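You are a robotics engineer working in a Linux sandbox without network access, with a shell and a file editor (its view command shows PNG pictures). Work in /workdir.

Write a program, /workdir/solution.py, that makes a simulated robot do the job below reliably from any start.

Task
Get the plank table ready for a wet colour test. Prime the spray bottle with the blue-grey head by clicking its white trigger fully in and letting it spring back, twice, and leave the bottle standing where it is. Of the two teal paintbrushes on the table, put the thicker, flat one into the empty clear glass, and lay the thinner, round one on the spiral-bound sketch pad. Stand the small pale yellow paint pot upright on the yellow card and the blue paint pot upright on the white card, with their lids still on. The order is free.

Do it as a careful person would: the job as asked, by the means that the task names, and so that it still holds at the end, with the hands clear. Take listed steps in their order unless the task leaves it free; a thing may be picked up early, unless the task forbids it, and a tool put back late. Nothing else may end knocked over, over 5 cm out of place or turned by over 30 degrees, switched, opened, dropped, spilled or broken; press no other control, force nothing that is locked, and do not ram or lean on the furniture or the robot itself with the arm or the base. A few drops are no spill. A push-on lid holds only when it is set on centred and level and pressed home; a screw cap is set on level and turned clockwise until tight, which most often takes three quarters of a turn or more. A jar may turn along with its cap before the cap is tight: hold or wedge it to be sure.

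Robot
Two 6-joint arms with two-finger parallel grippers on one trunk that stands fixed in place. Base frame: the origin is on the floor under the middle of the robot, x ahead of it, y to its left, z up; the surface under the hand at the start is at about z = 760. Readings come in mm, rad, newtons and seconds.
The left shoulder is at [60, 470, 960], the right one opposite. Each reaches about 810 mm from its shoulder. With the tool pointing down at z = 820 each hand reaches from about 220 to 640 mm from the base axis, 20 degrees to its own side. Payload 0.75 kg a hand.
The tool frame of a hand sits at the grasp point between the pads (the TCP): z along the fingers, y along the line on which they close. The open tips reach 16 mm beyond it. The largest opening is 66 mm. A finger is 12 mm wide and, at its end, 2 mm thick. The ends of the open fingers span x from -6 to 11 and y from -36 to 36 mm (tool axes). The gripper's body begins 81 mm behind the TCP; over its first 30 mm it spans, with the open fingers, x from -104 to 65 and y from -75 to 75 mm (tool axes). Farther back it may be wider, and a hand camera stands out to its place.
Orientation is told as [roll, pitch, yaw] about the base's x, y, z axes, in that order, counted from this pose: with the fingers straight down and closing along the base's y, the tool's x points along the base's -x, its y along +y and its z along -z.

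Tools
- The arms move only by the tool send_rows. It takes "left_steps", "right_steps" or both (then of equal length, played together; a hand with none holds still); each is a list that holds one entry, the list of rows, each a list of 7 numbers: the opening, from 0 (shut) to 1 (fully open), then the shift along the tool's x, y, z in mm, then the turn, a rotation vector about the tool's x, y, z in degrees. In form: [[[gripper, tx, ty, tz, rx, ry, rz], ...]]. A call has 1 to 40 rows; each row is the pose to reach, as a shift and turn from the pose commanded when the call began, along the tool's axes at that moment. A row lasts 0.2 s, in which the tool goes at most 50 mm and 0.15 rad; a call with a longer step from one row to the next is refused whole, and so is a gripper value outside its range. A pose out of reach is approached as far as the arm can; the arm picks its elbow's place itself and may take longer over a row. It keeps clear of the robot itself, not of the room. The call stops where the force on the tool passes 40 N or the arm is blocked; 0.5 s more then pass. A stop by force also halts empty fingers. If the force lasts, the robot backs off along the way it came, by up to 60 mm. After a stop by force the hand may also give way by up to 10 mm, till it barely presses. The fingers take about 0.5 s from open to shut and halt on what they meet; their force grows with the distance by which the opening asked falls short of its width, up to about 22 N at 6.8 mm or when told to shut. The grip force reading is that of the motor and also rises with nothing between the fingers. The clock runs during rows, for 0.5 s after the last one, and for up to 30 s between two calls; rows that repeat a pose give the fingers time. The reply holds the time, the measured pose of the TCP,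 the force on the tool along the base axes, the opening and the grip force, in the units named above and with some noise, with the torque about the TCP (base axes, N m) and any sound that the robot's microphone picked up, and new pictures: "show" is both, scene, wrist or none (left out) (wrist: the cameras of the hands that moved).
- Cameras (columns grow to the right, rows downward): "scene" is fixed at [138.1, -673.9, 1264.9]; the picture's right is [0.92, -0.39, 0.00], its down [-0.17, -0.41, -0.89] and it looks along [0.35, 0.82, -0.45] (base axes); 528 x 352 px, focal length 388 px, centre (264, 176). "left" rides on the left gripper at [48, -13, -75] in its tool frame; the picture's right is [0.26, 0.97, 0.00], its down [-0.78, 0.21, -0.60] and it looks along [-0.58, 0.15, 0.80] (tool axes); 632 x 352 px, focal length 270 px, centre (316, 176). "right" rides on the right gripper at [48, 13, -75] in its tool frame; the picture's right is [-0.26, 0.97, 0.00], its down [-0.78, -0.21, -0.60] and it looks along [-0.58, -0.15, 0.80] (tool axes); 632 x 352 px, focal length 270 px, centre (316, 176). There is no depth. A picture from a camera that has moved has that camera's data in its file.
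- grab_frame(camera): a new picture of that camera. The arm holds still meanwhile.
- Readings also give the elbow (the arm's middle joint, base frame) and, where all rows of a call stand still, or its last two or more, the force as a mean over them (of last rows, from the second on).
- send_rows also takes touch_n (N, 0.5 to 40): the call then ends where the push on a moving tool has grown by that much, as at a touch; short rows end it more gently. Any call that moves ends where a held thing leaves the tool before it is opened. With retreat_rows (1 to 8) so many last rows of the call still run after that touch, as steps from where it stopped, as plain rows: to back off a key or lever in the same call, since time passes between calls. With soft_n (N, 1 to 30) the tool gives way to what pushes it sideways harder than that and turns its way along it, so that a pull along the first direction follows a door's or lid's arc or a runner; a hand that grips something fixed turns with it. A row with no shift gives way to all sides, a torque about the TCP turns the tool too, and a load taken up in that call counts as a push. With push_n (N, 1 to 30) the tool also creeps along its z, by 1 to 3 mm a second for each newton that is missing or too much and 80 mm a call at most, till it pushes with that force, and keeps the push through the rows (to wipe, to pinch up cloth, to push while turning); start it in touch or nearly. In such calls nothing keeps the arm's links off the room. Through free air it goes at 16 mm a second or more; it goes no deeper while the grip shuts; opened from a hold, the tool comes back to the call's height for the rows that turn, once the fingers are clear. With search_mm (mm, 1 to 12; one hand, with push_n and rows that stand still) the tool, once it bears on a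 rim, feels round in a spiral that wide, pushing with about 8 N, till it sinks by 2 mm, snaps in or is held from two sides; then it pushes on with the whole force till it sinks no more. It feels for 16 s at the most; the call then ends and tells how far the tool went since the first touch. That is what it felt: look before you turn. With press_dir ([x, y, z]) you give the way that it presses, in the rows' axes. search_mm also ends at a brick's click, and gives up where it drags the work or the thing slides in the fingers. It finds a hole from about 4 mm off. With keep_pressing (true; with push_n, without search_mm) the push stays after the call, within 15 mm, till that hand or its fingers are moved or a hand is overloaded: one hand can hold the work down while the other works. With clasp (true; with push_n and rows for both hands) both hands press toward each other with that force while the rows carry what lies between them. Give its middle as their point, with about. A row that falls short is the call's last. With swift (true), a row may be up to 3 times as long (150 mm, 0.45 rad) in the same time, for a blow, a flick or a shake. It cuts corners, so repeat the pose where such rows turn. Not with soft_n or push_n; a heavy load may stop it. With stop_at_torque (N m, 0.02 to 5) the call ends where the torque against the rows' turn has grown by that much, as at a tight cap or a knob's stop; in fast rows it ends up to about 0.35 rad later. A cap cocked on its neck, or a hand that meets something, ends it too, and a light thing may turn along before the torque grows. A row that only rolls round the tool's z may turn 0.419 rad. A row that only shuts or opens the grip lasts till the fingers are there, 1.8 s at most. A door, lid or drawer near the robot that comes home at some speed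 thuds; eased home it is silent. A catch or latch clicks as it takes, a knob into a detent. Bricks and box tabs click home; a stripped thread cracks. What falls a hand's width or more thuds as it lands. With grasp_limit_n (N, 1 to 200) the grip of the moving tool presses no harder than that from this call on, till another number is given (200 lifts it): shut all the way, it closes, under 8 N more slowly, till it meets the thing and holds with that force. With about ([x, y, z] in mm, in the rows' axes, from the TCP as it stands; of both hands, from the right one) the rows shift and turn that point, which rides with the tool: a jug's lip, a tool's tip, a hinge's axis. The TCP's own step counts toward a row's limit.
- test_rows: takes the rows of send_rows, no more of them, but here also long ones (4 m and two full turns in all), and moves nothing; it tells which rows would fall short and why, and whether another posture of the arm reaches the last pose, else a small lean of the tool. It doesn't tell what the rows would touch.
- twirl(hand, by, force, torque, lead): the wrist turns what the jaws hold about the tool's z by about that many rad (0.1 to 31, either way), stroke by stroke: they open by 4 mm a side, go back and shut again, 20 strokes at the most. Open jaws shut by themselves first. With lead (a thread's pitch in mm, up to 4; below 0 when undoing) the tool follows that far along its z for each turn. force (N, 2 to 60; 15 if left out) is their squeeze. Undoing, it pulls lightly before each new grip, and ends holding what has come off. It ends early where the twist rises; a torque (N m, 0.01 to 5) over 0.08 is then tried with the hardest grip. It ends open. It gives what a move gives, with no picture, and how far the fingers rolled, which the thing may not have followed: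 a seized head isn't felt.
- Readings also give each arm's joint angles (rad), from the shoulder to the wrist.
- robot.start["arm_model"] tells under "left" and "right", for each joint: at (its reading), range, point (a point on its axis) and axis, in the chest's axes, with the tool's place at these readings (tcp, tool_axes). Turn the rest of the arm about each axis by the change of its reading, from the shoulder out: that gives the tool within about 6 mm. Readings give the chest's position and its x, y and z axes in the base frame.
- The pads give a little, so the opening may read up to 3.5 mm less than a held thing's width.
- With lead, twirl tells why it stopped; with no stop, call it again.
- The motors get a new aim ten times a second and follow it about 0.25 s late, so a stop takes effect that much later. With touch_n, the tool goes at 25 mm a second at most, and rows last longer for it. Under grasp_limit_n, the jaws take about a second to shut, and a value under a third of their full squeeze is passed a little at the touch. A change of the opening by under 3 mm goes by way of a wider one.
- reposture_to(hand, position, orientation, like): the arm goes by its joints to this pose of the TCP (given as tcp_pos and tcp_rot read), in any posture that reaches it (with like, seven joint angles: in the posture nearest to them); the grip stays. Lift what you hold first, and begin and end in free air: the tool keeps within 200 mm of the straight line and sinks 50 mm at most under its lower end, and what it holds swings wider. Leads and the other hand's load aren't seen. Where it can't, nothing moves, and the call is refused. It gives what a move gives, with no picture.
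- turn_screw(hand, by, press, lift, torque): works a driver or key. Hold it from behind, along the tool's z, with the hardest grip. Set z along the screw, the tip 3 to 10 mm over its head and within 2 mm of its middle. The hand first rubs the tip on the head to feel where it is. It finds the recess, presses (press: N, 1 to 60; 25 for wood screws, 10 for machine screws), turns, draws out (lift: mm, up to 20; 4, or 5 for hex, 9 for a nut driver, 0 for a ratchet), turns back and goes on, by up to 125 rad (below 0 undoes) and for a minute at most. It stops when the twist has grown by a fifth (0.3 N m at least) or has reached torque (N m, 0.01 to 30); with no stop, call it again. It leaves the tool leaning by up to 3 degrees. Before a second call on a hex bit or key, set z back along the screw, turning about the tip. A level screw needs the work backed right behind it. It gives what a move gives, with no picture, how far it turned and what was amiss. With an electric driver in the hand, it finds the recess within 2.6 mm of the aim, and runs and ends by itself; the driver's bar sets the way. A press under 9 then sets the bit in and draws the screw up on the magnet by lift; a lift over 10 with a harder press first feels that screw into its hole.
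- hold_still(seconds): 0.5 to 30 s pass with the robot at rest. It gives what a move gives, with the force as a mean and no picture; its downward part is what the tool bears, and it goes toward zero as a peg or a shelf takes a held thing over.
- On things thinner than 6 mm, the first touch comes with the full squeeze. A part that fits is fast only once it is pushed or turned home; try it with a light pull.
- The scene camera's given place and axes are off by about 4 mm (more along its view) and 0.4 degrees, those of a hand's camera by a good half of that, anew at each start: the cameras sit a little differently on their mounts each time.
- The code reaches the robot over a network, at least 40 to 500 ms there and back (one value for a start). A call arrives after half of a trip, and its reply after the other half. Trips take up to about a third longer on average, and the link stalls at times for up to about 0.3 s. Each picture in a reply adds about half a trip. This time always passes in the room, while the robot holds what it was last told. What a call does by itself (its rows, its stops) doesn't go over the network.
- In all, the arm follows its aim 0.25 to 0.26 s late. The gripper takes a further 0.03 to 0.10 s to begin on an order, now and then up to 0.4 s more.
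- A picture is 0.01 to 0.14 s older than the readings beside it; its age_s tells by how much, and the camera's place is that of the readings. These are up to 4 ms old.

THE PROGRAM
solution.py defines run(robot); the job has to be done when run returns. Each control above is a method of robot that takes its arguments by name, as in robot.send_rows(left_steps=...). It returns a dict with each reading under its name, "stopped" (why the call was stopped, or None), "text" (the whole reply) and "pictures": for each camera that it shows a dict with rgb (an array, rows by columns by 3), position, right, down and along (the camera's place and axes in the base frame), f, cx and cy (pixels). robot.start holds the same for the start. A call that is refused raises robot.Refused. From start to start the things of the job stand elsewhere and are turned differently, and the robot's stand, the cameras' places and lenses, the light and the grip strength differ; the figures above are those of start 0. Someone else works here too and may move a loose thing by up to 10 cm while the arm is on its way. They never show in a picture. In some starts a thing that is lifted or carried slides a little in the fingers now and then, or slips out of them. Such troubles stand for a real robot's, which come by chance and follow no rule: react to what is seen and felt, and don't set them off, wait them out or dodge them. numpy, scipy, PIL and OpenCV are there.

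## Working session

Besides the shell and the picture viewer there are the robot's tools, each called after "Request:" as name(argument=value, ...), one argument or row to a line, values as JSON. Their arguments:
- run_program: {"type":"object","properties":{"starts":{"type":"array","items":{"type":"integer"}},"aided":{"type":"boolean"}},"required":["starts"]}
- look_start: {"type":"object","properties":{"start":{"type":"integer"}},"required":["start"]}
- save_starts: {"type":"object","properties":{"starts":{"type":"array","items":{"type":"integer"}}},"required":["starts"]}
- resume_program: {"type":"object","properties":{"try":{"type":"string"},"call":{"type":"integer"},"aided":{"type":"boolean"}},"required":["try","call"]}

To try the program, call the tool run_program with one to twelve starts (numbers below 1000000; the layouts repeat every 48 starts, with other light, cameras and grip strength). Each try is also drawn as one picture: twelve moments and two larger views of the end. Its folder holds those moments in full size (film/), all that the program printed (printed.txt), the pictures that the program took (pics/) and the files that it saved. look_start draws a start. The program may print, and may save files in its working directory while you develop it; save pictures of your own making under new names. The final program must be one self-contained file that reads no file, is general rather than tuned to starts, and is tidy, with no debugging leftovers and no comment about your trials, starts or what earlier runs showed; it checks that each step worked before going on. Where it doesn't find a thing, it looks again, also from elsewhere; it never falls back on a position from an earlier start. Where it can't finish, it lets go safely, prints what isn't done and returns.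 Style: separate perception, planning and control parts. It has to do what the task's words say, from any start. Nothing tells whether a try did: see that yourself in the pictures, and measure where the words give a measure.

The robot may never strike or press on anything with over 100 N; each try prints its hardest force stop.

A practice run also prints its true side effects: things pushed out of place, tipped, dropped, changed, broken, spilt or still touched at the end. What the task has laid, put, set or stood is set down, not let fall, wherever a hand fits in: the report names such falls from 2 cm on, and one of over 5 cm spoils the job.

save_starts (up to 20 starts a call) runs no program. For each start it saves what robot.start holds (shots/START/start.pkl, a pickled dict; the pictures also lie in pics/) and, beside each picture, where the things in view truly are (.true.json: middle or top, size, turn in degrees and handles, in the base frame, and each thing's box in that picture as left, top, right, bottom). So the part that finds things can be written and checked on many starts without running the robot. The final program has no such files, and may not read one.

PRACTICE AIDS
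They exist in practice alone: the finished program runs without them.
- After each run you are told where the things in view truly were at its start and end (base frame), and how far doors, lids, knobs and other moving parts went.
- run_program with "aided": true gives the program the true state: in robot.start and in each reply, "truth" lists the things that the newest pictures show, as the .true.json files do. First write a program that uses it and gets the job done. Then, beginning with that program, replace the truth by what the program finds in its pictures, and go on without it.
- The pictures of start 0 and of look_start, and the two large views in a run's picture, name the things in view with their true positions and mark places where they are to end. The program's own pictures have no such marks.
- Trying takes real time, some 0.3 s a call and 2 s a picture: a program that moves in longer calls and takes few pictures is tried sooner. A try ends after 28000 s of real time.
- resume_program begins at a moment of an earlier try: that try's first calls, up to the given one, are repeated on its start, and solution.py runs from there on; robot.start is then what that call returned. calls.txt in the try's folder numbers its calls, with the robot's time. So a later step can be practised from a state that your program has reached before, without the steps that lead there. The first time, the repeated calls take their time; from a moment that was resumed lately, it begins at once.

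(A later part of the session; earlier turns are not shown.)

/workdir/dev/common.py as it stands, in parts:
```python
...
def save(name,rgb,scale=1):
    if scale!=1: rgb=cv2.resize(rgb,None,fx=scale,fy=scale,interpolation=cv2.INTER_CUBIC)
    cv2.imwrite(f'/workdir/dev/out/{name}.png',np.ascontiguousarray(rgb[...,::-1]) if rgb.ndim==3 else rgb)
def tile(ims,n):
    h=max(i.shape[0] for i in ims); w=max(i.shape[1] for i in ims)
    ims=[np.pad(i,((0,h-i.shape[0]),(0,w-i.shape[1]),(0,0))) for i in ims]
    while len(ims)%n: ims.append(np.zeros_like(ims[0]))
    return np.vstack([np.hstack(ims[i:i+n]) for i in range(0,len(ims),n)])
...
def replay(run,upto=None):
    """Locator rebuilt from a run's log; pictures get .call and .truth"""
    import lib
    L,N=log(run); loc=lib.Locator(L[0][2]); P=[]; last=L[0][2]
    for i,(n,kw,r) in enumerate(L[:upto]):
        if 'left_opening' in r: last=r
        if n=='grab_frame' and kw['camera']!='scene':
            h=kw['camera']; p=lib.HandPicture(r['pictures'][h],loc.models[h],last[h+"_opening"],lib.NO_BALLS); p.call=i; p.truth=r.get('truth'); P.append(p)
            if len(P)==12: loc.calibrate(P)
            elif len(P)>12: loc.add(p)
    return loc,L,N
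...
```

Request:
run_program(
  starts=[73421,500017,918273,264190,40,41,42,43,44,45,46,47],
)

```text
start 73421: the program ran to its end; ended at 492 s after 164 calls; force stops 0; side effects: none; picture: runs/030_start73421/film.png
truly, at the start (base frame, mm): spray bottle trigger middle [485.0, 78.0, 928.0], turned to -0.0 degrees (shut 0.0, open 20.0); flat paintbrush middle [399.0, 291.0, 767.0], turned -10.0 degrees; mixing glass middle [674.0, 157.0, 797.0], turned 173.0 degrees; round paintbrush middle [404.0, -247.0, 764.0], turned 165.0 degrees; sketch pad middle [629.0, -112.0, 769.0], turned -85.0 degrees; paint pot middle [450.0, 200.0, 770.0], turned 90.0 degrees; painting card middle [390.0, 180.0, 760.0], turned 90.0 degrees; paint pot middle [470.0, -90.0, 770.0], turned 90.0 degrees; painting card middle [376.0, -73.0, 760.0], turned 79.0 degrees; water spray bottle middle [485.0, 51.0, 864.0], turned 90.0 degrees; paint pot lid middle [470.0, -90.0, 781.0], turned 90.0 degrees; paint pot lid middle [450.0, 200.0, 781.0], turned 90.0 degrees; paint pot lid middle [420.0, -315.0, 781.0], turned -69.0 degrees; paint pot middle [420.0, -315.0, 770.0], turned -69.0 degrees
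truly, at the end (base frame, mm): spray bottle trigger middle [481.0, 84.0, 928.0], turned to -0.0 degrees (shut 0.0, open 20.0); flat paintbrush middle [693.0, 133.0, 848.0], turned -52.0 degrees; mixing glass middle [674.0, 157.0, 797.0], turned 173.0 degrees; round paintbrush middle [624.0, -116.0, 776.0], turned -131.0 degrees; sketch pad middle [629.0, -112.0, 769.0], turned -85.0 degrees; paint pot middle [389.0, 178.0, 771.0], turned 91.0 degrees; painting card middle [390.0, 180.0, 760.0], turned 90.0 degrees; paint pot middle [374.0, -76.0, 771.0], turned 96.0 degrees; painting card middle [372.0, -77.0, 760.0], turned 79.0 degrees; paint pot lid middle [450.0, -500.0, 781.0], turned 90.0 degrees; paint pot lid middle [425.0, -440.0, 781.0], turned 157.0 degrees; paint pot middle [450.0, -500.0, 770.0], turned 90.0 degrees; ink pad middle [415.0, -595.0, 766.0], turned 94.0 degrees; paint pot lid middle [455.0, -380.0, 781.0], turned -136.0 degrees; paint pot middle [455.0, -380.0, 770.0], turned -136.0 degrees; paint pot lid middle [420.0, -315.0, 781.0], turned -69.0 degrees
truly, parts that move: spray bottle trigger turns from 0 (shut) to 20 (open) degrees: -0 at the start, -0 to 20 on the way, -0 at the end; top page turns from 0 (shut) to 182 (open) degrees: -0 at the start, -0 to -0 on the way, -0 at the end; sharpener crank turns from 0 (shut) to 360 (open) degrees: 0 at the start, 0 to 0 on the way, 0 at the end
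All steps are done.

start 500017: the program ran to its end; ended at 499 s after 177 calls; force stops 0; side effects: none; picture: runs/030_start500017/film.png
truly, at the start (base frame, mm): spray bottle trigger middle [485.0, -22.0, 928.0], turned to -0.0 degrees (shut 0.0, open 20.0); flat paintbrush middle [405.0, 199.0, 767.0], turned -50.0 degrees; mixing glass middle [555.0, 68.0, 797.0], turned 144.0 degrees; round paintbrush middle [453.0, -330.0, 764.0], turned 150.0 degrees; sketch pad middle [661.0, -306.0, 769.0], turned -3.0 degrees; paint pot middle [450.0, 100.0, 770.0], turned 90.0 degrees; painting card middle [390.0, 80.0, 760.0], turned 90.0 degrees; paint pot middle [470.0, -190.0, 770.0], turned 90.0 degrees; painting card middle [390.0, -200.0, 760.0], turned 90.0 degrees; paint pot lid middle [450.0, 100.0, 781.0], turned 90.0 degrees; water spray bottle middle [485.0, -49.0, 864.0], turned 90.0 degrees; paint pot lid middle [470.0, -190.0, 781.0], turned 90.0 degrees; paint pot lid middle [420.0, -415.0, 781.0], turned -69.0 degrees; paint pot middle [420.0, -415.0, 770.0], turned -69.0 degrees
truly, at the end (base frame, mm): spray bottle trigger middle [479.0, -20.0, 928.0], turned to -0.0 degrees (shut 0.0, open 20.0); flat paintbrush middle [550.0, 37.0, 848.0], turned -98.0 degrees; mixing glass middle [555.0, 68.0, 797.0], turned 144.0 degrees; round paintbrush middle [656.0, -313.0, 776.0], turned 42.0 degrees; sketch pad middle [660.0, -305.0, 769.0], turned -3.0 degrees; paint pot middle [390.0, 83.0, 771.0], turned 74.0 degrees; painting card middle [390.0, 80.0, 760.0], turned 90.0 degrees; paint pot middle [389.0, -202.0, 771.0], turned 90.0 degrees; painting card middle [387.0, -203.0, 760.0], turned 90.0 degrees; paint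 pot lid middle [425.0, -540.0, 781.0], turned 157.0 degrees; paint pot middle [425.0, -540.0, 770.0], turned 157.0 degrees; paint pot lid middle [455.0, -480.0, 781.0], turned -136.0 degrees; paint pot lid middle [420.0, -415.0, 781.0], turned -69.0 degrees; paint pot lid middle [450.0, -600.0, 781.0], turned 90.0 degrees; paint pot middle [455.0, -480.0, 770.0], turned -136.0 degrees; paint pot middle [420.0, -415.0, 770.0], turned -69.0 degrees
truly, parts that move: spray bottle trigger turns from 0 (shut) to 20 (open) degrees: -0 at the start, -0 to 20 on the way, -0 at the end; top page turns from 0 (shut) to 182 (open) degrees: -0 at the start, -0 to -0 on the way, -0 at the end; sharpener crank turns from 0 (shut) to 360 (open) degrees: 0 at the start, 0 to 0 on the way, 0 at the end
All steps are done.

start 918273: the program ran to its end; ended at 546 s after 171 calls; force stops 0; side effects: none; picture: runs/030_start918273/film.png
truly, at the start (base frame, mm): spray bottle trigger middle [485.0, 78.0, 928.0], turned to -0.0 degrees (shut 0.0, open 20.0); flat paintbrush middle [571.0, 298.0, 767.0], turned 6.0 degrees; mixing glass middle [587.0, 203.0, 797.0], turned -57.0 degrees; round paintbrush middle [540.0, -282.0, 764.0], turned 81.0 degrees; sketch pad middle [589.0, -71.0, 769.0], turned -96.0 degrees; paint pot middle [450.0, 200.0, 770.0], turned 90.0 degrees; painting card middle [373.0, 210.0, 760.0], turned 87.0 degrees; paint pot middle [470.0, -90.0, 770.0], turned 90.0 degrees; painting card middle [390.0, -100.0, 760.0], turned 90.0 degrees; paint pot lid middle [450.0, 200.0, 781.0], turned 90.0 degrees; water spray bottle middle [485.0, 51.0, 864.0], turned 90.0 degrees; paint pot lid middle [470.0, -90.0, 781.0],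 turned 90.0 degrees; paint pot lid middle [420.0, -315.0, 781.0], turned -69.0 degrees; paint pot middle [420.0, -315.0, 770.0], turned -69.0 degrees; top page middle [587.0, -69.0, 772.0], turned to -0.0 degrees (shut 0.0, open 182.0); paint pot lid middle [455.0, -380.0, 781.0], turned -136.0 degrees
truly, at the end (base frame, mm): spray bottle trigger middle [484.0, 73.0, 928.0], turned to -0.0 degrees (shut 0.0, open 20.0); flat paintbrush middle [590.0, 172.0, 848.0], turned -80.0 degrees; mixing glass middle [587.0, 203.0, 797.0], turned -57.0 degrees; round paintbrush middle [586.0, -71.0, 776.0], turned 37.0 degrees; sketch pad middle [589.0, -71.0, 769.0], turned -96.0 degrees; paint pot middle [373.0, 208.0, 771.0], turned 88.0 degrees; painting card middle [373.0, 210.0, 760.0], turned 87.0 degrees; paint pot middle [391.0, -98.0, 771.0], turned 44.0 degrees; painting card middle [390.0, -100.0, 760.0], turned 90.0 degrees; paint pot lid middle [450.0, -500.0, 781.0], turned 90.0 degrees; paint pot lid middle [425.0, -440.0, 781.0], turned 157.0 degrees; paint pot middle [450.0, -500.0, 770.0], turned 90.0 degrees; paint pot middle [425.0, -440.0, 770.0], turned 157.0 degrees; ink pad middle [415.0, -595.0, 766.0], turned 94.0 degrees; paint pot lid middle [455.0, -380.0, 781.0], turned -136.0 degrees; paint pot middle [455.0, -380.0, 770.0], turned -136.0 degrees
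truly, parts that move: spray bottle trigger turns from 0 (shut) to 20 (open) degrees: -0 at the start, -0 to 20 on the way, -0 at the end; top page turns from 0 (shut) to 182 (open) degrees: -0 at the start, -0 to -0 on the way, -0 at the end; sharpener crank turns from 0 (shut) to 360 (open) degrees: 0 at the start, 0 to 0 on the way, 0 at the end; shavings drawer slides from 0 (shut) to 48 (open) mm: 0 at the start, 0 to 0 on the way, 0 at the end
All steps are done.

start 264190: the program ran to its end; ended at 456 s after 172 calls; force stops 0; side effects: none; picture: runs/030_start264190/film.png
truly, at the start (base frame, mm): spray bottle trigger middle [485.0, 78.0, 928.0], turned to -0.0 degrees (shut 0.0, open 20.0); flat paintbrush middle [450.0, 292.0, 767.0], turned -122.0 degrees; mixing glass middle [607.0, 115.0, 797.0], turned 124.0 degrees; round paintbrush middle [398.0, -203.0, 764.0], turned 160.0 degrees; sketch pad middle [623.0, -161.0, 769.0], turned 176.0 degrees; paint pot middle [450.0, 200.0, 770.0], turned 90.0 degrees; painting card middle [390.0, 180.0, 760.0], turned 90.0 degrees; paint pot middle [470.0, -90.0, 770.0], turned 90.0 degrees; painting card middle [389.0, -81.0, 760.0], turned -86.0 degrees; paint pot lid middle [470.0, -90.0, 781.0], turned 90.0 degrees; paint pot lid middle [450.0, 200.0, 781.0], turned 90.0 degrees; water spray bottle middle [485.0, 51.0, 864.0], turned 90.0 degrees; paint pot lid middle [420.0, -315.0, 781.0], turned -69.0 degrees; paint pot middle [420.0, -315.0, 770.0], turned -69.0 degrees; paint pot lid middle [455.0, -380.0, 781.0], turned -136.0 degrees; paint pot middle [455.0, -380.0, 770.0], turned -136.0 degrees
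truly, at the end (base frame, mm): spray bottle trigger middle [476.0, 78.0, 928.0], turned to -0.0 degrees (shut 0.0, open 20.0); flat paintbrush middle [614.0, 84.0, 848.0], turned -73.0 degrees; mixing glass middle [607.0, 115.0, 797.0], turned 124.0 degrees; round paintbrush middle [622.0, -158.0, 776.0], turned 42.0 degrees; sketch pad middle [623.0, -162.0, 769.0], turned 175.0 degrees; painting card middle [390.0, 180.0, 760.0], turned 90.0 degrees; paint pot middle [389.0, -80.0, 771.0], turned 94.0 degrees; painting card middle [389.0, -81.0, 760.0], turned -86.0 degrees; paint pot lid middle [450.0, -500.0, 781.0], turned 90.0 degrees; paint pot lid middle [425.0, -440.0, 781.0], turned 157.0 degrees; paint pot middle [450.0, -500.0, 770.0], turned 90.0 degrees; ink pad middle [415.0, -595.0, 766.0], turned 94.0 degrees; paint pot middle [425.0, -440.0, 770.0], turned 157.0 degrees; paint pot lid middle [455.0, -380.0, 781.0], turned -136.0 degrees; paint pot middle [455.0, -380.0, 770.0], turned -136.0 degrees; paint pot lid middle [420.0, -315.0, 781.0], turned -69.0 degrees
truly, parts that move: spray bottle trigger turns from 0 (shut) to 20 (open) degrees: -0 at the start, -0 to 20 on the way, -0 at the end; top page turns from 0 (shut) to 182 (open) degrees: -0 at the start, -0 to -0 on the way, -0 at the end
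All steps are done.

start 40: the program ran to its end; ended at 493 s after 169 calls; force stops 0; side effects: none; picture: runs/030_start40/film.png
truly, at the start (base frame, mm): spray bottle trigger middle [485.0, 128.0, 928.0], turned to -0.0 degrees (shut 0.0, open 20.0); flat paintbrush middle [438.0, 388.0, 767.0], turned 5.0 degrees; mixing glass middle [582.0, 312.0, 797.0], turned -64.0 degrees; round paintbrush middle [399.0, -152.0, 764.0], turned 169.0 degrees; sketch pad middle [663.0, -142.0, 769.0], turned 175.0 degrees; paint pot middle [450.0, 250.0, 770.0], turned 90.0 degrees; painting card middle [375.0, 227.0, 760.0], turned 86.0 degrees; paint pot middle [470.0, -40.0, 770.0], turned 90.0 degrees; painting card middle [396.0, -20.0, 760.0], turned 87.0 degrees; paint pot lid middle [470.0, -40.0, 781.0], turned 90.0 degrees; water spray bottle middle [485.0, 101.0, 864.0], turned 90.0 degrees; paint pot lid middle [450.0, 250.0, 781.0], turned 90.0 degrees; paint pot lid middle [420.0, -265.0, 781.0], turned -69.0 degrees; paint pot middle [420.0, -265.0, 770.0], turned -69.0 degrees; paint pot lid middle [455.0, -330.0, 781.0], turned -136.0 degrees; paint pot middle [455.0, -330.0, 770.0], turned -136.0 degrees
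truly, at the end (base frame, mm): spray bottle trigger middle [484.0, 122.0, 928.0], turned to -0.0 degrees (shut 0.0, open 20.0); flat paintbrush middle [583.0, 281.0, 848.0], turned -90.0 degrees; mixing glass middle [582.0, 312.0, 797.0], turned -64.0 degrees; round paintbrush middle [662.0, -140.0, 776.0], turned 41.0 degrees; sketch pad middle [664.0, -143.0, 769.0], turned 175.0 degrees; paint pot middle [375.0, 227.0, 771.0], turned 88.0 degrees; painting card middle [375.0, 227.0, 760.0], turned 86.0 degrees; paint pot middle [397.0, -19.0, 771.0], turned 86.0 degrees; painting card middle [396.0, -20.0, 760.0], turned 87.0 degrees; ink pad middle [415.0, -545.0, 766.0], turned 94.0 degrees; paint pot lid middle [450.0, -450.0, 781.0], turned 90.0 degrees; paint pot middle [450.0, -450.0, 770.0], turned 90.0 degrees; paint pot lid middle [425.0, -390.0, 781.0], turned 157.0 degrees; paint pot middle [425.0, -390.0, 770.0], turned 157.0 degrees; sponge middle [420.0, -720.0, 776.0]; paint pot lid middle [455.0, -330.0, 781.0], turned -136.0 degrees
truly, parts that move: spray bottle trigger turns from 0 (shut) to 20 (open) degrees: -0 at the start, -0 to 20 on the way, -0 at the end; top page turns from 0 (shut) to 182 (open) degrees: -0 at the start, -0 to -0 on the way, -0 at the end; sharpener crank turns from 0 (shut) to 360 (open) degrees: 0 at the start, 0 to 0 on the way, 0 at the end
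All steps are done.

start 41: the program ran to its end; ended at 543 s after 178 calls; force stops 0; side effects: none; picture: runs/030_start41/film.png
truly, at the start (base frame, mm): spray bottle trigger middle [485.0, 28.0, 928.0], turned to -0.0 degrees (shut 0.0, open 20.0); flat paintbrush middle [500.0, 242.0, 767.0], turned 97.0 degrees; mixing glass middle [648.0, 233.0, 797.0], turned 138.0 degrees; round paintbrush middle [453.0, -280.0, 764.0], turned 150.0 degrees; sketch pad middle [646.0, -238.0, 769.0], turned 163.0 degrees; paint pot middle [450.0, 150.0, 770.0], turned 90.0 degrees; painting card middle [372.0, 210.0, 760.0], turned -97.0 degrees; paint pot middle [470.0, -140.0, 770.0], turned 90.0 degrees; painting card middle [379.0, -72.0, 760.0], turned -104.0 degrees; water spray bottle middle [485.0, 1.0, 864.0], turned 90.0 degrees; paint pot lid middle [470.0, -140.0, 781.0], turned 90.0 degrees; paint pot lid middle [420.0, -365.0, 781.0], turned -69.0 degrees; paint pot middle [420.0, -365.0, 770.0], turned -69.0 degrees; paint pot lid middle [450.0, 150.0, 781.0], turned 90.0 degrees; paint pot lid middle [455.0, -430.0, 781.0], turned -136.0 degrees; paint pot middle [455.0, -430.0, 770.0], turned -136.0 degrees
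truly, at the end (base frame, mm): spray bottle trigger middle [476.0, 42.0, 928.0], turned to -0.0 degrees (shut 0.0, open 20.0); flat paintbrush middle [679.0, 240.0, 848.0], turned 14.0 degrees; mixing glass middle [648.0, 233.0, 797.0], turned 138.0 degrees; round paintbrush middle [645.0, -234.0, 776.0], turned 29.0 degrees; sketch pad middle [647.0, -239.0, 769.0], turned 163.0 degrees; paint pot middle [376.0, 212.0, 771.0], turned 82.0 degrees; painting card middle [377.0, 216.0, 760.0], turned -97.0 degrees; paint pot middle [380.0, -72.0, 771.0], turned 123.0 degrees; painting card middle [379.0, -72.0, 760.0], turned -104.0 degrees; paint pot lid middle [425.0, -490.0, 781.0], turned 157.0 degrees; paint pot lid middle [450.0, -550.0, 781.0], turned 90.0 degrees; paint pot middle [425.0, -490.0, 770.0], turned 157.0 degrees; paint pot lid middle [455.0, -430.0, 781.0], turned -136.0 degrees; ink pad middle [415.0, -645.0, 766.0], turned 94.0 degrees; paint pot middle [455.0, -430.0, 770.0], turned -136.0 degrees; paint pot lid middle [420.0, -365.0, 781.0], turned -69.0 degrees
truly, parts that move: spray bottle trigger turns from 0 (shut) to 20 (open) degrees: -0 at the start, -0 to 20 on the way, -0 at the end; top page turns from 0 (shut) to 182 (open) degrees: -0 at the start, -0 to -0 on the way, -0 at the end; sharpener crank turns from 0 (shut) to 360 (open) degrees: 0 at the start, 0 to 0 on the way, 0 at the end; shavings drawer slides from 0 (shut) to 48 (open) mm: 0 at the start, 0 to 0 on the way, 0 at the end
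All steps are done.

start 42: the program ran to its end; ended at 495 s after 178 calls; force stops 0; side effects: none; picture: runs/030_start42/film.png
truly, at the start (base frame, mm): spray bottle trigger middle [535.0, 78.0, 928.0], turned to -0.0 degrees (shut 0.0, open 20.0); flat paintbrush middle [545.0, 276.0, 767.0], turned 1.0 degrees; mixing glass middle [741.0, 194.0, 797.0], turned 82.0 degrees; round paintbrush middle [490.0, -218.0, 764.0], turned 0.0 degrees; sketch pad middle [692.0, -170.0, 769.0], turned -90.0 degrees; paint pot middle [500.0, 200.0, 770.0], turned 90.0 degrees; painting card middle [440.0, 180.0, 760.0], turned 90.0 degrees; paint pot middle [520.0, -90.0, 770.0], turned 90.0 degrees; painting card middle [440.0, -100.0, 760.0], turned 90.0 degrees; paint pot lid middle [520.0, -90.0, 781.0], turned 90.0 degrees; water spray bottle middle [535.0, 51.0, 864.0], turned 90.0 degrees; paint pot lid middle [470.0, -315.0, 781.0], turned -69.0 degrees; paint pot middle [470.0, -315.0, 770.0], turned -69.0 degrees; paint pot lid middle [500.0, 200.0, 781.0], turned 90.0 degrees; paint pot lid middle [505.0, -380.0, 781.0], turned -136.0 degrees; paint pot middle [505.0, -380.0, 770.0], turned -136.0 degrees
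truly, at the end (base frame, mm): flat paintbrush middle [772.0, 195.0, 847.0], turned -2.0 degrees; mixing glass middle [741.0, 194.0, 797.0], turned 82.0 degrees; round paintbrush middle [678.0, -172.0, 776.0], turned 44.0 degrees; sketch pad middle [693.0, -171.0, 769.0], turned -90.0 degrees; paint pot middle [438.0, 179.0, 771.0], turned 77.0 degrees; painting card middle [440.0, 180.0, 760.0], turned 90.0 degrees; paint pot middle [442.0, -101.0, 771.0], turned 100.0 degrees; painting card middle [440.0, -100.0, 760.0], turned 90.0 degrees; paint pot lid middle [475.0, -440.0, 781.0], turned 157.0 degrees; paint pot lid middle [500.0, -500.0, 781.0], turned 90.0 degrees; ink pad middle [465.0, -595.0, 766.0], turned 94.0 degrees; paint pot middle [475.0, -440.0, 770.0], turned 157.0 degrees; paint pot middle [500.0, -500.0, 770.0], turned 90.0 degrees; paint pot lid middle [505.0, -380.0, 781.0], turned -136.0 degrees; paint pot middle [505.0, -380.0, 770.0], turned -136.0 degrees; paint pot lid middle [470.0, -315.0, 781.0], turned -69.0 degrees
truly, parts that move: spray bottle trigger turns from 0 (shut) to 20 (open) degrees: -0 at the start, -0 to 20 on the way, -0 at the end; top page turns from 0 (shut) to 182 (open) degrees: -0 at the start, -0 to -0 on the way, -0 at the end; sharpener crank turns from 0 (shut) to 360 (open) degrees: 0 at the start, 0 to 0 on the way, 0 at the end
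All steps are done.

start 43: the program ran to its end; ended at 468 s after 156 calls; force stops 0; side effects: none; picture: runs/030_start43/film.png
truly, at the start (base frame, mm): spray bottle trigger middle [485.0, 78.0, 928.0], turned to -0.0 degrees (shut 0.0, open 20.0); flat paintbrush middle [405.0, 285.0, 767.0], turned 8.0 degrees; mixing glass middle [584.0, 157.0, 797.0], turned -132.0 degrees; round paintbrush middle [431.0, -221.0, 764.0], turned -3.0 degrees; sketch pad middle [645.0, -151.0, 769.0], turned -3.0 degrees; paint pot middle [450.0, 200.0, 770.0], turned 90.0 degrees; painting card middle [390.0, 180.0, 760.0], turned 90.0 degrees; paint pot middle [470.0, -90.0, 770.0], turned 90.0 degrees; painting card middle [390.0, -100.0, 760.0], turned 90.0 degrees; paint pot lid middle [470.0, -90.0, 781.0], turned 90.0 degrees; water spray bottle middle [485.0, 51.0, 864.0], turned 90.0 degrees; paint pot lid middle [420.0, -315.0, 781.0], turned -69.0 degrees; paint pot middle [420.0, -315.0, 770.0], turned -69.0 degrees; paint pot lid middle [455.0, -380.0, 781.0], turned -136.0 degrees; paint pot lid middle [450.0, 200.0, 781.0], turned 90.0 degrees; paint pot middle [455.0, -380.0, 770.0], turned -136.0 degrees
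truly, at the end (base frame, mm): spray bottle trigger middle [483.0, 74.0, 928.0], turned to -0.0 degrees (shut 0.0, open 20.0); flat paintbrush middle [581.0, 126.0, 848.0], turned -93.0 degrees; mixing glass middle [584.0, 157.0, 797.0], turned -132.0 degrees; round paintbrush middle [642.0, -159.0, 776.0], turned -50.0 degrees; sketch pad middle [642.0, -152.0, 769.0], turned -3.0 degrees; paint pot middle [386.0, 182.0, 771.0], turned 94.0 degrees; painting card middle [387.0, 182.0, 760.0], turned 90.0 degrees; paint pot middle [391.0, -101.0, 771.0], turned 93.0 degrees; painting card middle [390.0, -100.0, 760.0], turned 90.0 degrees; paint pot lid middle [450.0, -500.0, 781.0], turned 90.0 degrees; paint pot lid middle [425.0, -440.0, 781.0], turned 157.0 degrees; paint pot middle [425.0, -440.0, 770.0], turned 157.0 degrees; ink pad middle [415.0, -595.0, 766.0], turned 94.0 degrees; paint pot lid middle [455.0, -380.0, 781.0], turned -136.0 degrees; paint pot middle [455.0, -380.0, 770.0], turned -136.0 degrees; paint pot lid middle [420.0, -315.0, 781.0], turned -69.0 degrees
truly, parts that move: spray bottle trigger turns from 0 (shut) to 20 (open) degrees: -0 at the start, -0 to 20 on the way, -0 at the end; top page turns from 0 (shut) to 182 (open) degrees: -0 at the start, -0 to -0 on the way, -0 at the end; sharpener crank turns from 0 (shut) to 360 (open) degrees: 0 at the start, 0 to 0 on the way, 0 at the end
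All steps are done.

start 44: the program ran to its end; ended at 482 s after 169 calls; force stops 0; side effects: none; picture: runs/030_start44/film.png
truly, at the start (base frame, mm): spray bottle trigger middle [535.0, 78.0, 928.0], turned to -0.0 degrees (shut 0.0, open 20.0); flat paintbrush middle [654.0, 309.0, 767.0], turned 158.0 degrees; mixing glass middle [721.0, 190.0, 797.0], turned 101.0 degrees; round paintbrush middle [447.0, -201.0, 764.0], turned 173.0 degrees; sketch pad middle [637.0, -177.0, 769.0], turned -10.0 degrees; paint pot middle [500.0, 200.0, 770.0], turned 90.0 degrees; painting card middle [440.0, 180.0, 760.0], turned 90.0 degrees; paint pot middle [520.0, -90.0, 770.0], turned 90.0 degrees; painting card middle [424.0, -21.0, 760.0], turned -84.0 degrees; paint pot lid middle [500.0, 200.0, 781.0], turned 90.0 degrees; paint pot lid middle [520.0, -90.0, 781.0], turned 90.0 degrees; water spray bottle middle [535.0, 51.0, 864.0], turned 90.0 degrees; paint pot lid middle [470.0, -315.0, 781.0], turned -69.0 degrees; paint pot middle [470.0, -315.0, 770.0], turned -69.0 degrees; paint pot lid middle [505.0, -380.0, 781.0], turned -136.0 degrees; paint pot middle [505.0, -380.0, 770.0], turned -136.0 degrees
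truly, at the end (base frame, mm): spray bottle trigger middle [532.0, 72.0, 928.0], turned to -0.0 degrees (shut 0.0, open 20.0); flat paintbrush middle [752.0, 189.0, 848.0], turned -2.0 degrees; mixing glass middle [721.0, 190.0, 797.0], turned 101.0 degrees; round paintbrush middle [634.0, -186.0, 776.0], turned 35.0 degrees; sketch pad middle [636.0, -176.0, 769.0], turned -10.0 degrees; paint pot middle [439.0, 176.0, 771.0], turned 91.0 degrees; painting card middle [440.0, 180.0, 760.0], turned 90.0 degrees; paint pot middle [423.0, -21.0, 771.0], turned 141.0 degrees; painting card middle [424.0, -21.0, 760.0], turned -83.0 degrees; paint pot lid middle [475.0, -440.0, 781.0], turned 157.0 degrees; paint pot lid middle [500.0, -500.0, 781.0], turned 90.0 degrees; ink pad middle [465.0, -595.0, 766.0], turned 94.0 degrees; paint pot middle [475.0, -440.0, 770.0], turned 157.0 degrees; paint pot middle [500.0, -500.0, 770.0], turned 90.0 degrees; paint pot lid middle [505.0, -380.0, 781.0], turned -136.0 degrees; paint pot middle [505.0, -380.0, 770.0], turned -136.0 degrees
truly, parts that move: spray bottle trigger turns from 0 (shut) to 20 (open) degrees: -0 at the start, -0 to 20 on the way, -0 at the end; top page turns from 0 (shut) to 182 (open) degrees: -0 at the start, -0 to -0 on the way, -0 at the end; sharpener crank turns from 0 (shut) to 360 (open) degrees: 0 at the start, 0 to 0 on the way, 0 at the end; shavings drawer slides from 0 (shut) to 48 (open) mm: 0 at the start, 0 to 0 on the way, 0 at the end
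All steps are done.

start 45: the program ran to its end; ended at 632 s after 214 calls; force stops 0; side effects: none; picture: runs/030_start45/film.png
truly, at the start (base frame, mm): spray bottle trigger middle [485.0, 78.0, 928.0], turned to -0.0 degrees (shut 0.0, open 20.0); flat paintbrush middle [475.0, 291.0, 767.0], turned 90.0 degrees; mixing glass middle [535.0, 295.0, 797.0], turned 3.0 degrees; round paintbrush middle [397.0, -229.0, 764.0], turned -156.0 degrees; sketch pad middle [604.0, -151.0, 769.0], turned -129.0 degrees; paint pot middle [450.0, 200.0, 770.0], turned 90.0 degrees; painting card middle [390.0, 180.0, 760.0], turned 90.0 degrees; paint pot middle [470.0, -90.0, 770.0], turned 90.0 degrees; painting card middle [388.0, -49.0, 760.0], turned 86.0 degrees; water spray bottle middle [485.0, 51.0, 864.0], turned 90.0 degrees; paint pot lid middle [470.0, -90.0, 781.0], turned 90.0 degrees; paint pot lid middle [450.0, 200.0, 781.0], turned 90.0 degrees; paint pot lid middle [420.0, -315.0, 781.0], turned -69.0 degrees; paint pot middle [420.0, -315.0, 770.0], turned -69.0 degrees; top page middle [603.0, -148.0, 772.0], turned to -0.0 degrees (shut 0.0, open 182.0); paint pot lid middle [455.0, -380.0, 781.0], turned -136.0 degrees
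truly, at the end (base frame, mm): spray bottle trigger middle [481.0, 87.0, 928.0], turned to -0.0 degrees (shut 0.0, open 20.0); flat paintbrush middle [559.0, 315.0, 848.0], turned 46.0 degrees; mixing glass middle [538.0, 293.0, 797.0], turned 3.0 degrees; round paintbrush middle [595.0, -145.0, 776.0], turned 6.0 degrees; sketch pad middle [604.0, -151.0, 769.0], turned -129.0 degrees; paint pot middle [391.0, 181.0, 771.0], turned 90.0 degrees; painting card middle [390.0, 180.0, 760.0], turned 90.0 degrees; paint pot middle [389.0, -53.0, 771.0], turned 116.0 degrees; painting card middle [387.0, -56.0, 760.0], turned 86.0 degrees; paint pot lid middle [450.0, -500.0, 781.0], turned 90.0 degrees; paint pot lid middle [425.0, -440.0, 781.0], turned 157.0 degrees; ink pad middle [415.0, -595.0, 766.0], turned 94.0 degrees; paint pot middle [425.0, -440.0, 770.0], turned 157.0 degrees; paint pot lid middle [455.0, -380.0, 781.0], turned -136.0 degrees; paint pot middle [455.0, -380.0, 770.0], turned -136.0 degrees; paint pot lid middle [420.0, -315.0, 781.0], turned -69.0 degrees
truly, parts that move: spray bottle trigger turns from 0 (shut) to 20 (open) degrees: -0 at the start, -0 to 20 on the way, -0 at the end; top page turns from 0 (shut) to 182 (open) degrees: -0 at the start, -0 to -0 on the way, -0 at the end; shavings drawer slides from 0 (shut) to 48 (open) mm: 0 at the start, 0 to 0 on the way, 0 at the end; sharpener crank turns from 0 (shut) to 360 (open) degrees: 0 at the start, 0 to 0 on the way, 0 at the end
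All steps are done.

start 46: the program ran to its end; ended at 479 s after 169 calls; force stops 0; side effects: none; picture: runs/030_start46/film.png
truly, at the start (base frame, mm): spray bottle trigger middle [485.0, 78.0, 928.0], turned to -0.0 degrees (shut 0.0, open 20.0); flat paintbrush middle [450.0, 292.0, 767.0], turned -122.0 degrees; mixing glass middle [607.0, 115.0, 797.0], turned 124.0 degrees; round paintbrush middle [398.0, -203.0, 764.0], turned 160.0 degrees; sketch pad middle [623.0, -161.0, 769.0], turned 176.0 degrees; paint pot middle [450.0, 200.0, 770.0], turned 90.0 degrees; painting card middle [390.0, 180.0, 760.0], turned 90.0 degrees; paint pot middle [470.0, -90.0, 770.0], turned 90.0 degrees; painting card middle [389.0, -81.0, 760.0], turned -86.0 degrees; paint pot lid middle [470.0, -90.0, 781.0], turned 90.0 degrees; water spray bottle middle [485.0, 51.0, 864.0], turned 90.0 degrees; paint pot lid middle [450.0, 200.0, 781.0], turned 90.0 degrees; paint pot lid middle [420.0, -315.0, 781.0], turned -69.0 degrees; paint pot middle [420.0, -315.0, 770.0], turned -69.0 degrees; paint pot lid middle [455.0, -380.0, 781.0], turned -136.0 degrees; top page middle [625.0, -159.0, 772.0], turned to -0.0 degrees (shut 0.0, open 182.0)
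truly, at the end (base frame, mm): spray bottle trigger middle [480.0, 75.0, 928.0], turned to -0.0 degrees (shut 0.0, open 20.0); flat paintbrush middle [613.0, 84.0, 848.0], turned -75.0 degrees; mixing glass middle [607.0, 115.0, 797.0], turned 124.0 degrees; round paintbrush middle [625.0, -155.0, 776.0], turned 42.0 degrees; sketch pad middle [623.0, -161.0, 769.0], turned 176.0 degrees; paint pot middle [391.0, 165.0, 771.0], turned 30.0 degrees; painting card middle [390.0, 180.0, 760.0], turned 90.0 degrees; paint pot middle [391.0, -80.0, 771.0], turned 94.0 degrees; painting card middle [389.0, -81.0, 760.0], turned -86.0 degrees; paint pot lid middle [450.0, -500.0, 781.0], turned 90.0 degrees; paint pot lid middle [425.0, -440.0, 781.0], turned 157.0 degrees; paint pot middle [450.0, -500.0, 770.0], turned 90.0 degrees; ink pad middle [415.0, -595.0, 766.0], turned 94.0 degrees; paint pot middle [425.0, -440.0, 770.0], turned 157.0 degrees; paint pot lid middle [455.0, -380.0, 781.0], turned -136.0 degrees; paint pot middle [455.0, -380.0, 770.0], turned -136.0 degrees
truly, parts that move: spray bottle trigger turns from 0 (shut) to 20 (open) degrees: -0 at the start, -0 to 20 on the way, -0 at the end; top page turns from 0 (shut) to 182 (open) degrees: -0 at the start, -0 to -0 on the way, -0 at the end
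All steps are done.

start 47: the program ran to its end; ended at 489 s after 170 calls; force stops 0; side effects: none; picture: runs/030_start47/film.png
truly, at the start (base frame, mm): spray bottle trigger middle [485.0, 78.0, 928.0], turned to -0.0 degrees (shut 0.0, open 20.0); flat paintbrush middle [401.0, 248.0, 767.0], turned -175.0 degrees; mixing glass middle [602.0, 226.0, 797.0], turned 82.0 degrees; round paintbrush middle [453.0, -230.0, 764.0], turned 150.0 degrees; sketch pad middle [642.0, -118.0, 769.0], turned -11.0 degrees; paint pot middle [450.0, 200.0, 770.0], turned 90.0 degrees; painting card middle [373.0, 104.0, 760.0], turned 96.0 degrees; paint pot middle [470.0, -90.0, 770.0], turned 90.0 degrees; painting card middle [390.0, -100.0, 760.0], turned 90.0 degrees; paint pot lid middle [470.0, -90.0, 781.0], turned 90.0 degrees; water spray bottle middle [485.0, 51.0, 864.0], turned 90.0 degrees; paint pot lid middle [420.0, -315.0, 781.0], turned -69.0 degrees; paint pot middle [420.0, -315.0, 770.0], turned -69.0 degrees; paint pot lid middle [455.0, -380.0, 781.0], turned -136.0 degrees; paint pot middle [455.0, -380.0, 770.0], turned -136.0 degrees; top page middle [640.0, -120.0, 772.0], turned to -0.0 degrees (shut 0.0, open 182.0)
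truly, at the end (base frame, mm): spray bottle trigger middle [481.0, 75.0, 928.0], turned to -0.0 degrees (shut 0.0, open 20.0); flat paintbrush middle [611.0, 196.0, 848.0], turned -73.0 degrees; mixing glass middle [602.0, 226.0, 797.0], turned 82.0 degrees; round paintbrush middle [639.0, -128.0, 776.0], turned 34.0 degrees; sketch pad middle [642.0, -118.0, 769.0], turned -11.0 degrees; paint pot middle [374.0, 104.0, 771.0], turned 111.0 degrees; painting card middle [373.0, 104.0, 760.0], turned 96.0 degrees; painting card middle [390.0, -100.0, 760.0], turned 90.0 degrees; paint pot lid middle [450.0, -500.0, 781.0], turned 90.0 degrees; paint pot lid middle [425.0, -440.0, 781.0], turned 157.0 degrees; ink pad middle [415.0, -595.0, 766.0], turned 94.0 degrees; paint pot middle [450.0, -500.0, 770.0], turned 90.0 degrees; paint pot lid middle [455.0, -380.0, 781.0], turned -136.0 degrees; paint pot middle [455.0, -380.0, 770.0], turned -136.0 degrees; paint pot lid middle [420.0, -315.0, 781.0], turned -69.0 degrees; paint pot middle [420.0, -315.0, 770.0], turned -69.0 degrees
truly, parts that move: spray bottle trigger turns from 0 (shut) to 20 (open) degrees: -0 at the start, -0 to 20 on the way, -0 at the end; top page turns from 0 (shut) to 182 (open) degrees: -0 at the start, -0 to -0 on the way, -0 at the end; sharpener crank turns from 0 (shut) to 360 (open) degrees: 0 at the start, 0 to 0 on the way, 0 at the end
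All steps are done.
```

```bash
cd /workdir/dev; python - <<'E'
from common import *
import glob
print(cv2.imread('/workdir/runs/030_start47/film.png').shape)
for s,n in ((264190,3),(47,3),(42,3),(41,1),(45,1)):
    print(s,[f[-13:] for f in sorted(glob.glob(f'/workdir/runs/030_start{s}/pics/*.png'))[-6:]])
ims=[]
for s,k in ((264190,-4),(47,-3),(42,-5),(41,-5),(45,-5),(45,-1)):
    im=cv2.imread(sorted(glob.glob(f'/workdir/runs/030_start{s}/pics/*.png'))[k-1 if k<-1 else k])[...,::-1].copy(); cv2.putText(im,str(s),(5,20),0,0.7,(255,0,0),2); ims.append(im)
save('v',tile(ims,2))
E
awk '{printf "%s:%s ", $1, substr($4,1,1)} END {print ""}' ../runs/030_start45/calls.txt | cut -c1-1500
```

```text
(1000, 1280, 3)
264190 ['/186_left.png', '/188_left.png', '194_right.png', '196_right.png', '/202_left.png', '/204_left.png']
47 ['/185_left.png', '/188_left.png', '194_right.png', '196_right.png', '/202_left.png', '/204_left.png']
42 ['/192_left.png', '/194_left.png', '200_right.png', '202_right.png', '/209_left.png', '/212_left.png']
41 ['/192_left.png', '/194_left.png', '/197_left.png', '203_right.png', '/209_left.png', '/213_left.png']
45 ['/234_left.png', '/236_left.png', '/238_left.png', '245_right.png', '/249_left.png', '/253_left.png']
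1:r 2:r 3:s 4:g 5:g 6:s 7:g 8:g 9:s 10:g 11:g 12:s 13:g 14:g 15:s 16:g 17:g 18:s 19:g 20:g 21:s 22:s 23:g 24:s 25:s 26:s 27:g 28:s 29:g 30:s 31:s 32:s 33:s 34:s 35:s 36:g 37:s 38:s 39:g 40:s 41:s 42:g 43:s 44:g 45:s 46:g 47:s 48:s 49:g 50:s 51:s 52:s 53:g 54:s 55:g 56:s 57:s 58:s 59:s 60:s 61:g 62:s 63:s 64:s 65:s 66:s 67:s 68:g 69:s 70:s 71:s 72:s 73:g 74:s 75:g 76:s 77:s 78:s 79:s 80:s 81:g 82:s 83:s 84:s 85:s 86:s 87:s 88:g 89:s 90:s 91:g 92:s 93:g 94:s 95:g 96:s 97:g 98:s 99:s 100:s 101:s 102:s 103:s 104:s 105:s 106:s 107:g 108:s 109:s 110:s 111:s 112:s 113:s 114:g 115:s 116:s 117:s 118:s 119:g 120:s 121:g 122:s 123:s 124:s 125:s 126:s 127:s 128:s 129:s 130:s 131:s 132:s 133:g 134:g 135:s 136:s 137:s 138:s 139:s 140:s 141:s 142:g 143:g 144:s 145:s 146:s 147:s 148:s 149:s 150:s 151:s 152:s 153:s 154:g 155:s 156:g 157:s 158:g 159:s 160:g 161:s 162:s 163:s 164:s 165:s 166:s 167:s 168:s 169:s 170:s 171:g 172:g 173:s 174:s 175:s 176:s 177:s 178:s 179:g 180:g 181:s 182:s 183:s 184:s 185:s 186:s 187:s 188:s 189:s 190:s 191:g 192:s 193:g 194:s 195:g 196:s 197:g 198:s 199:g 200:s 201:s 202:s 203:s 204:s 205:g 206:s 207:s 208:s 209:g 210:s 211:s 212:g 213:s 214:s 
```

View /workdir/dev/out/v.png

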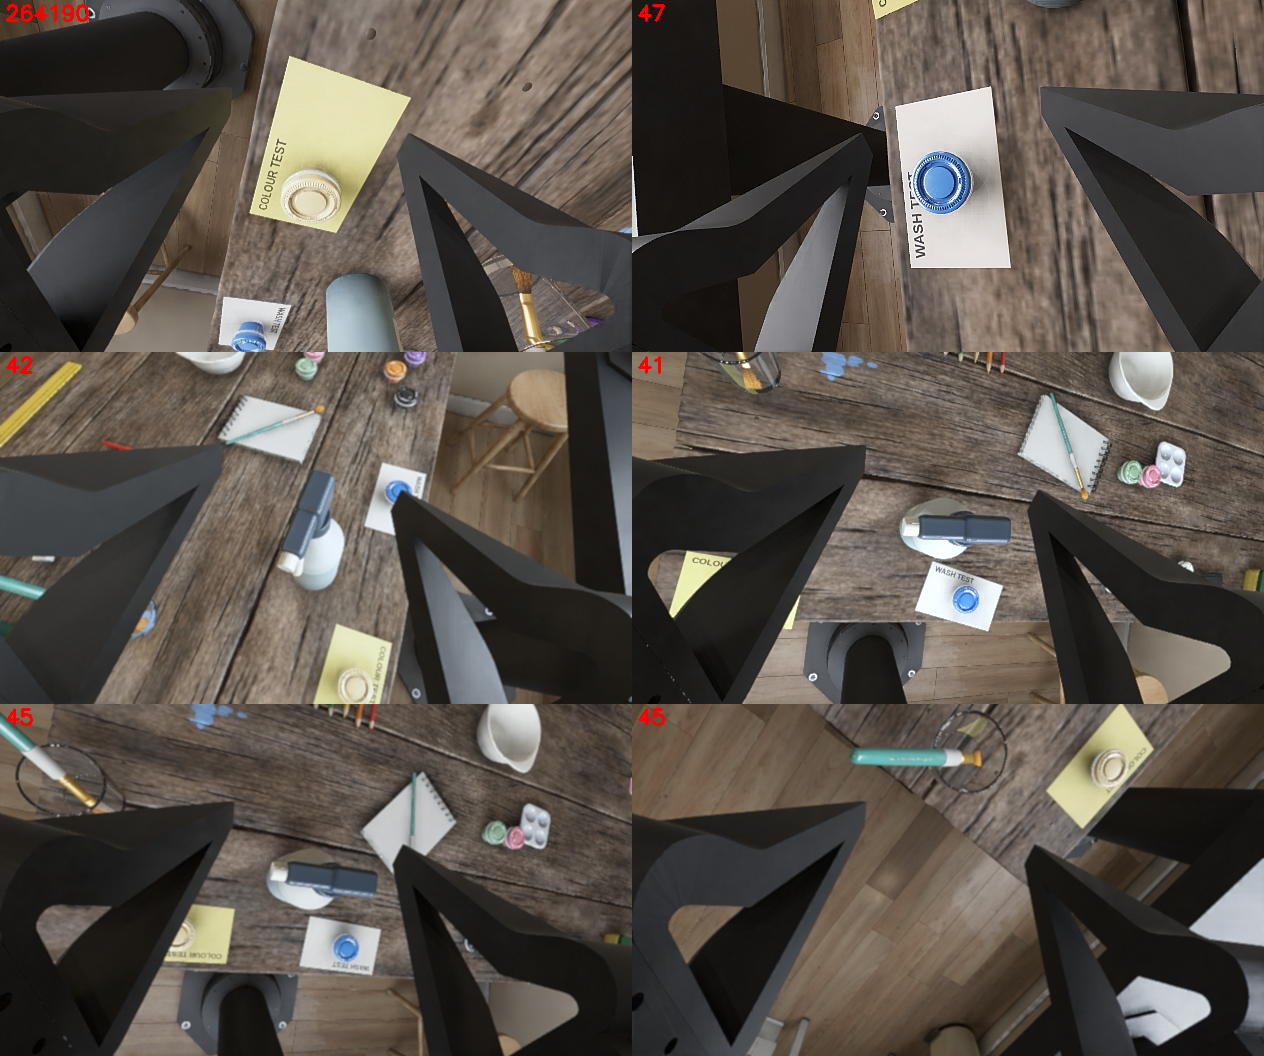

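View /workdir/runs/030_start45/film.png

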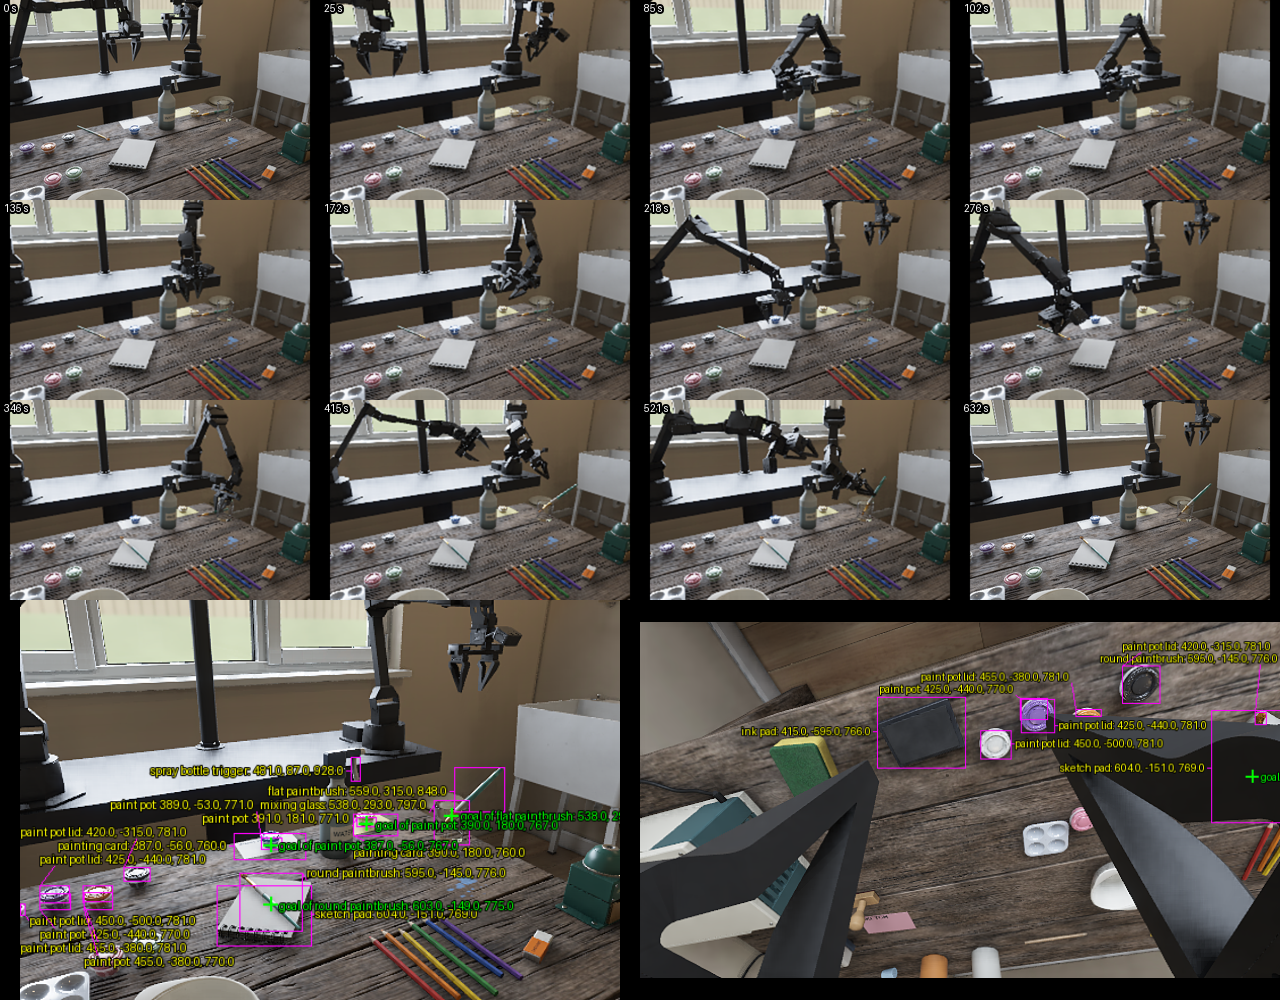

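```bash
cd /workdir/dev; python - <<'E'
from common import *
import glob
calls=[l.split() for l in open('/workdir/runs/030_start45/calls.txt')]
g=[(int(c[0]),c[1]) for c in calls if c[3]=='grab_frame']
fs=sorted(f for f in glob.glob('/workdir/runs/030_start45/pics/*.png') if '/000_' not in f)
print(len(g),len(fs))
ims=[]
for (c,t),f in zip(g,fs):
    if 133<=c<=180:
        im=cv2.imread(f)[...,::-1].copy(); cv2.putText(im,f'{c} {t}s {f.split("_")[-1][:-4]}',(5,30),0,1,(255,0,0),2); ims.append(cv2.resize(im,None,fx=.67,fy=.67,interpolation=cv2.INTER_AREA))
save('v',tile(ims,3))
E
```

```text
57 57
```

View /workdir/dev/out/v.png

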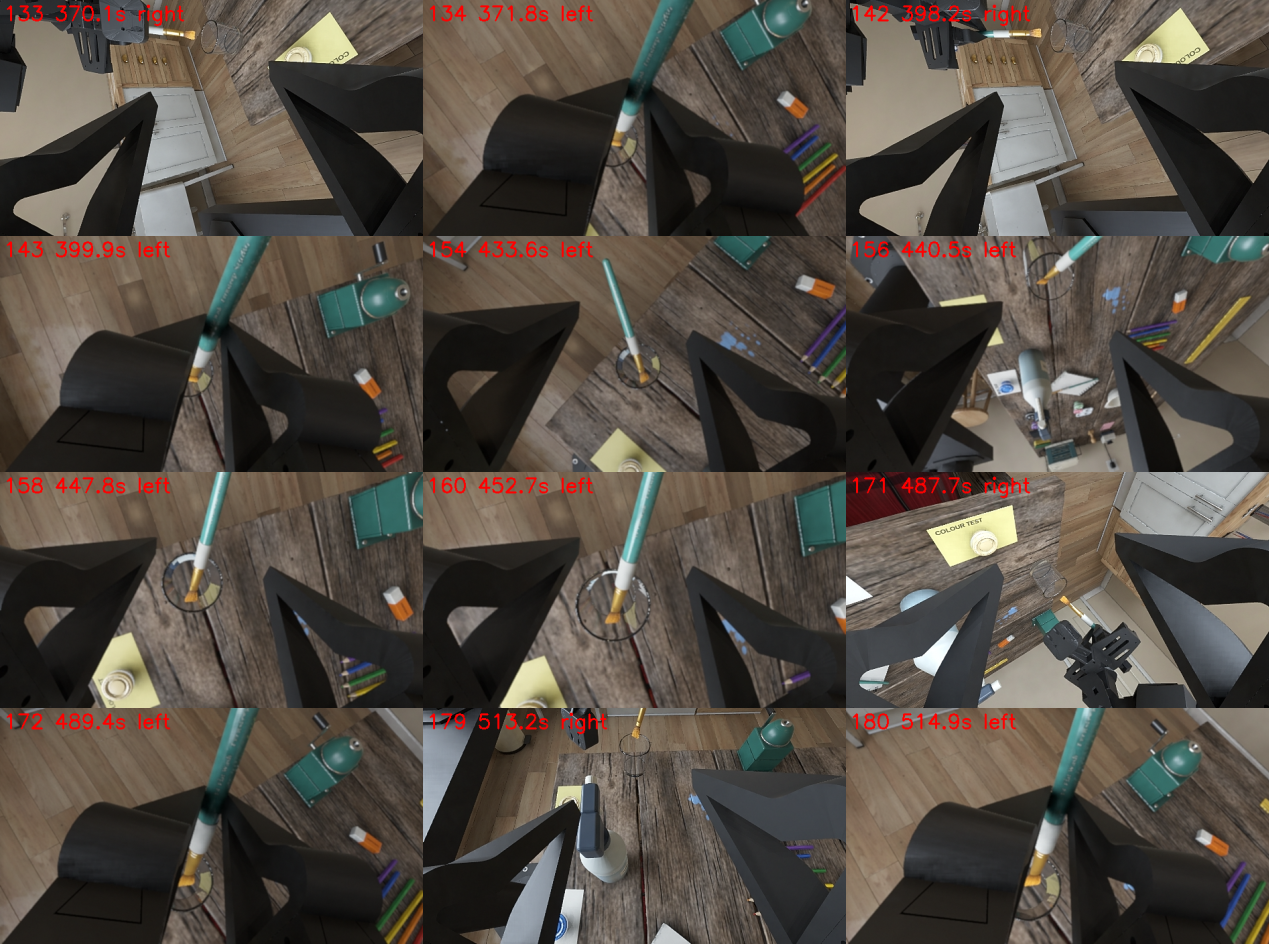

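```bash
cd /workdir; md5sum solution.py runs/030_start47/solution.py; grep -c "" solution.py; grep -nE "dbg|note\(|pickle|truth|[^_]open\(" solution.py; cat runs/030_*/printed.txt | sort | uniq -c
```

```text
d6422e4a142bbab1d98f7bc7ef87ae20  solution.py
d6422e4a142bbab1d98f7bc7ef87ae20  runs/030_start47/solution.py
2168
     12 All steps are done.
```

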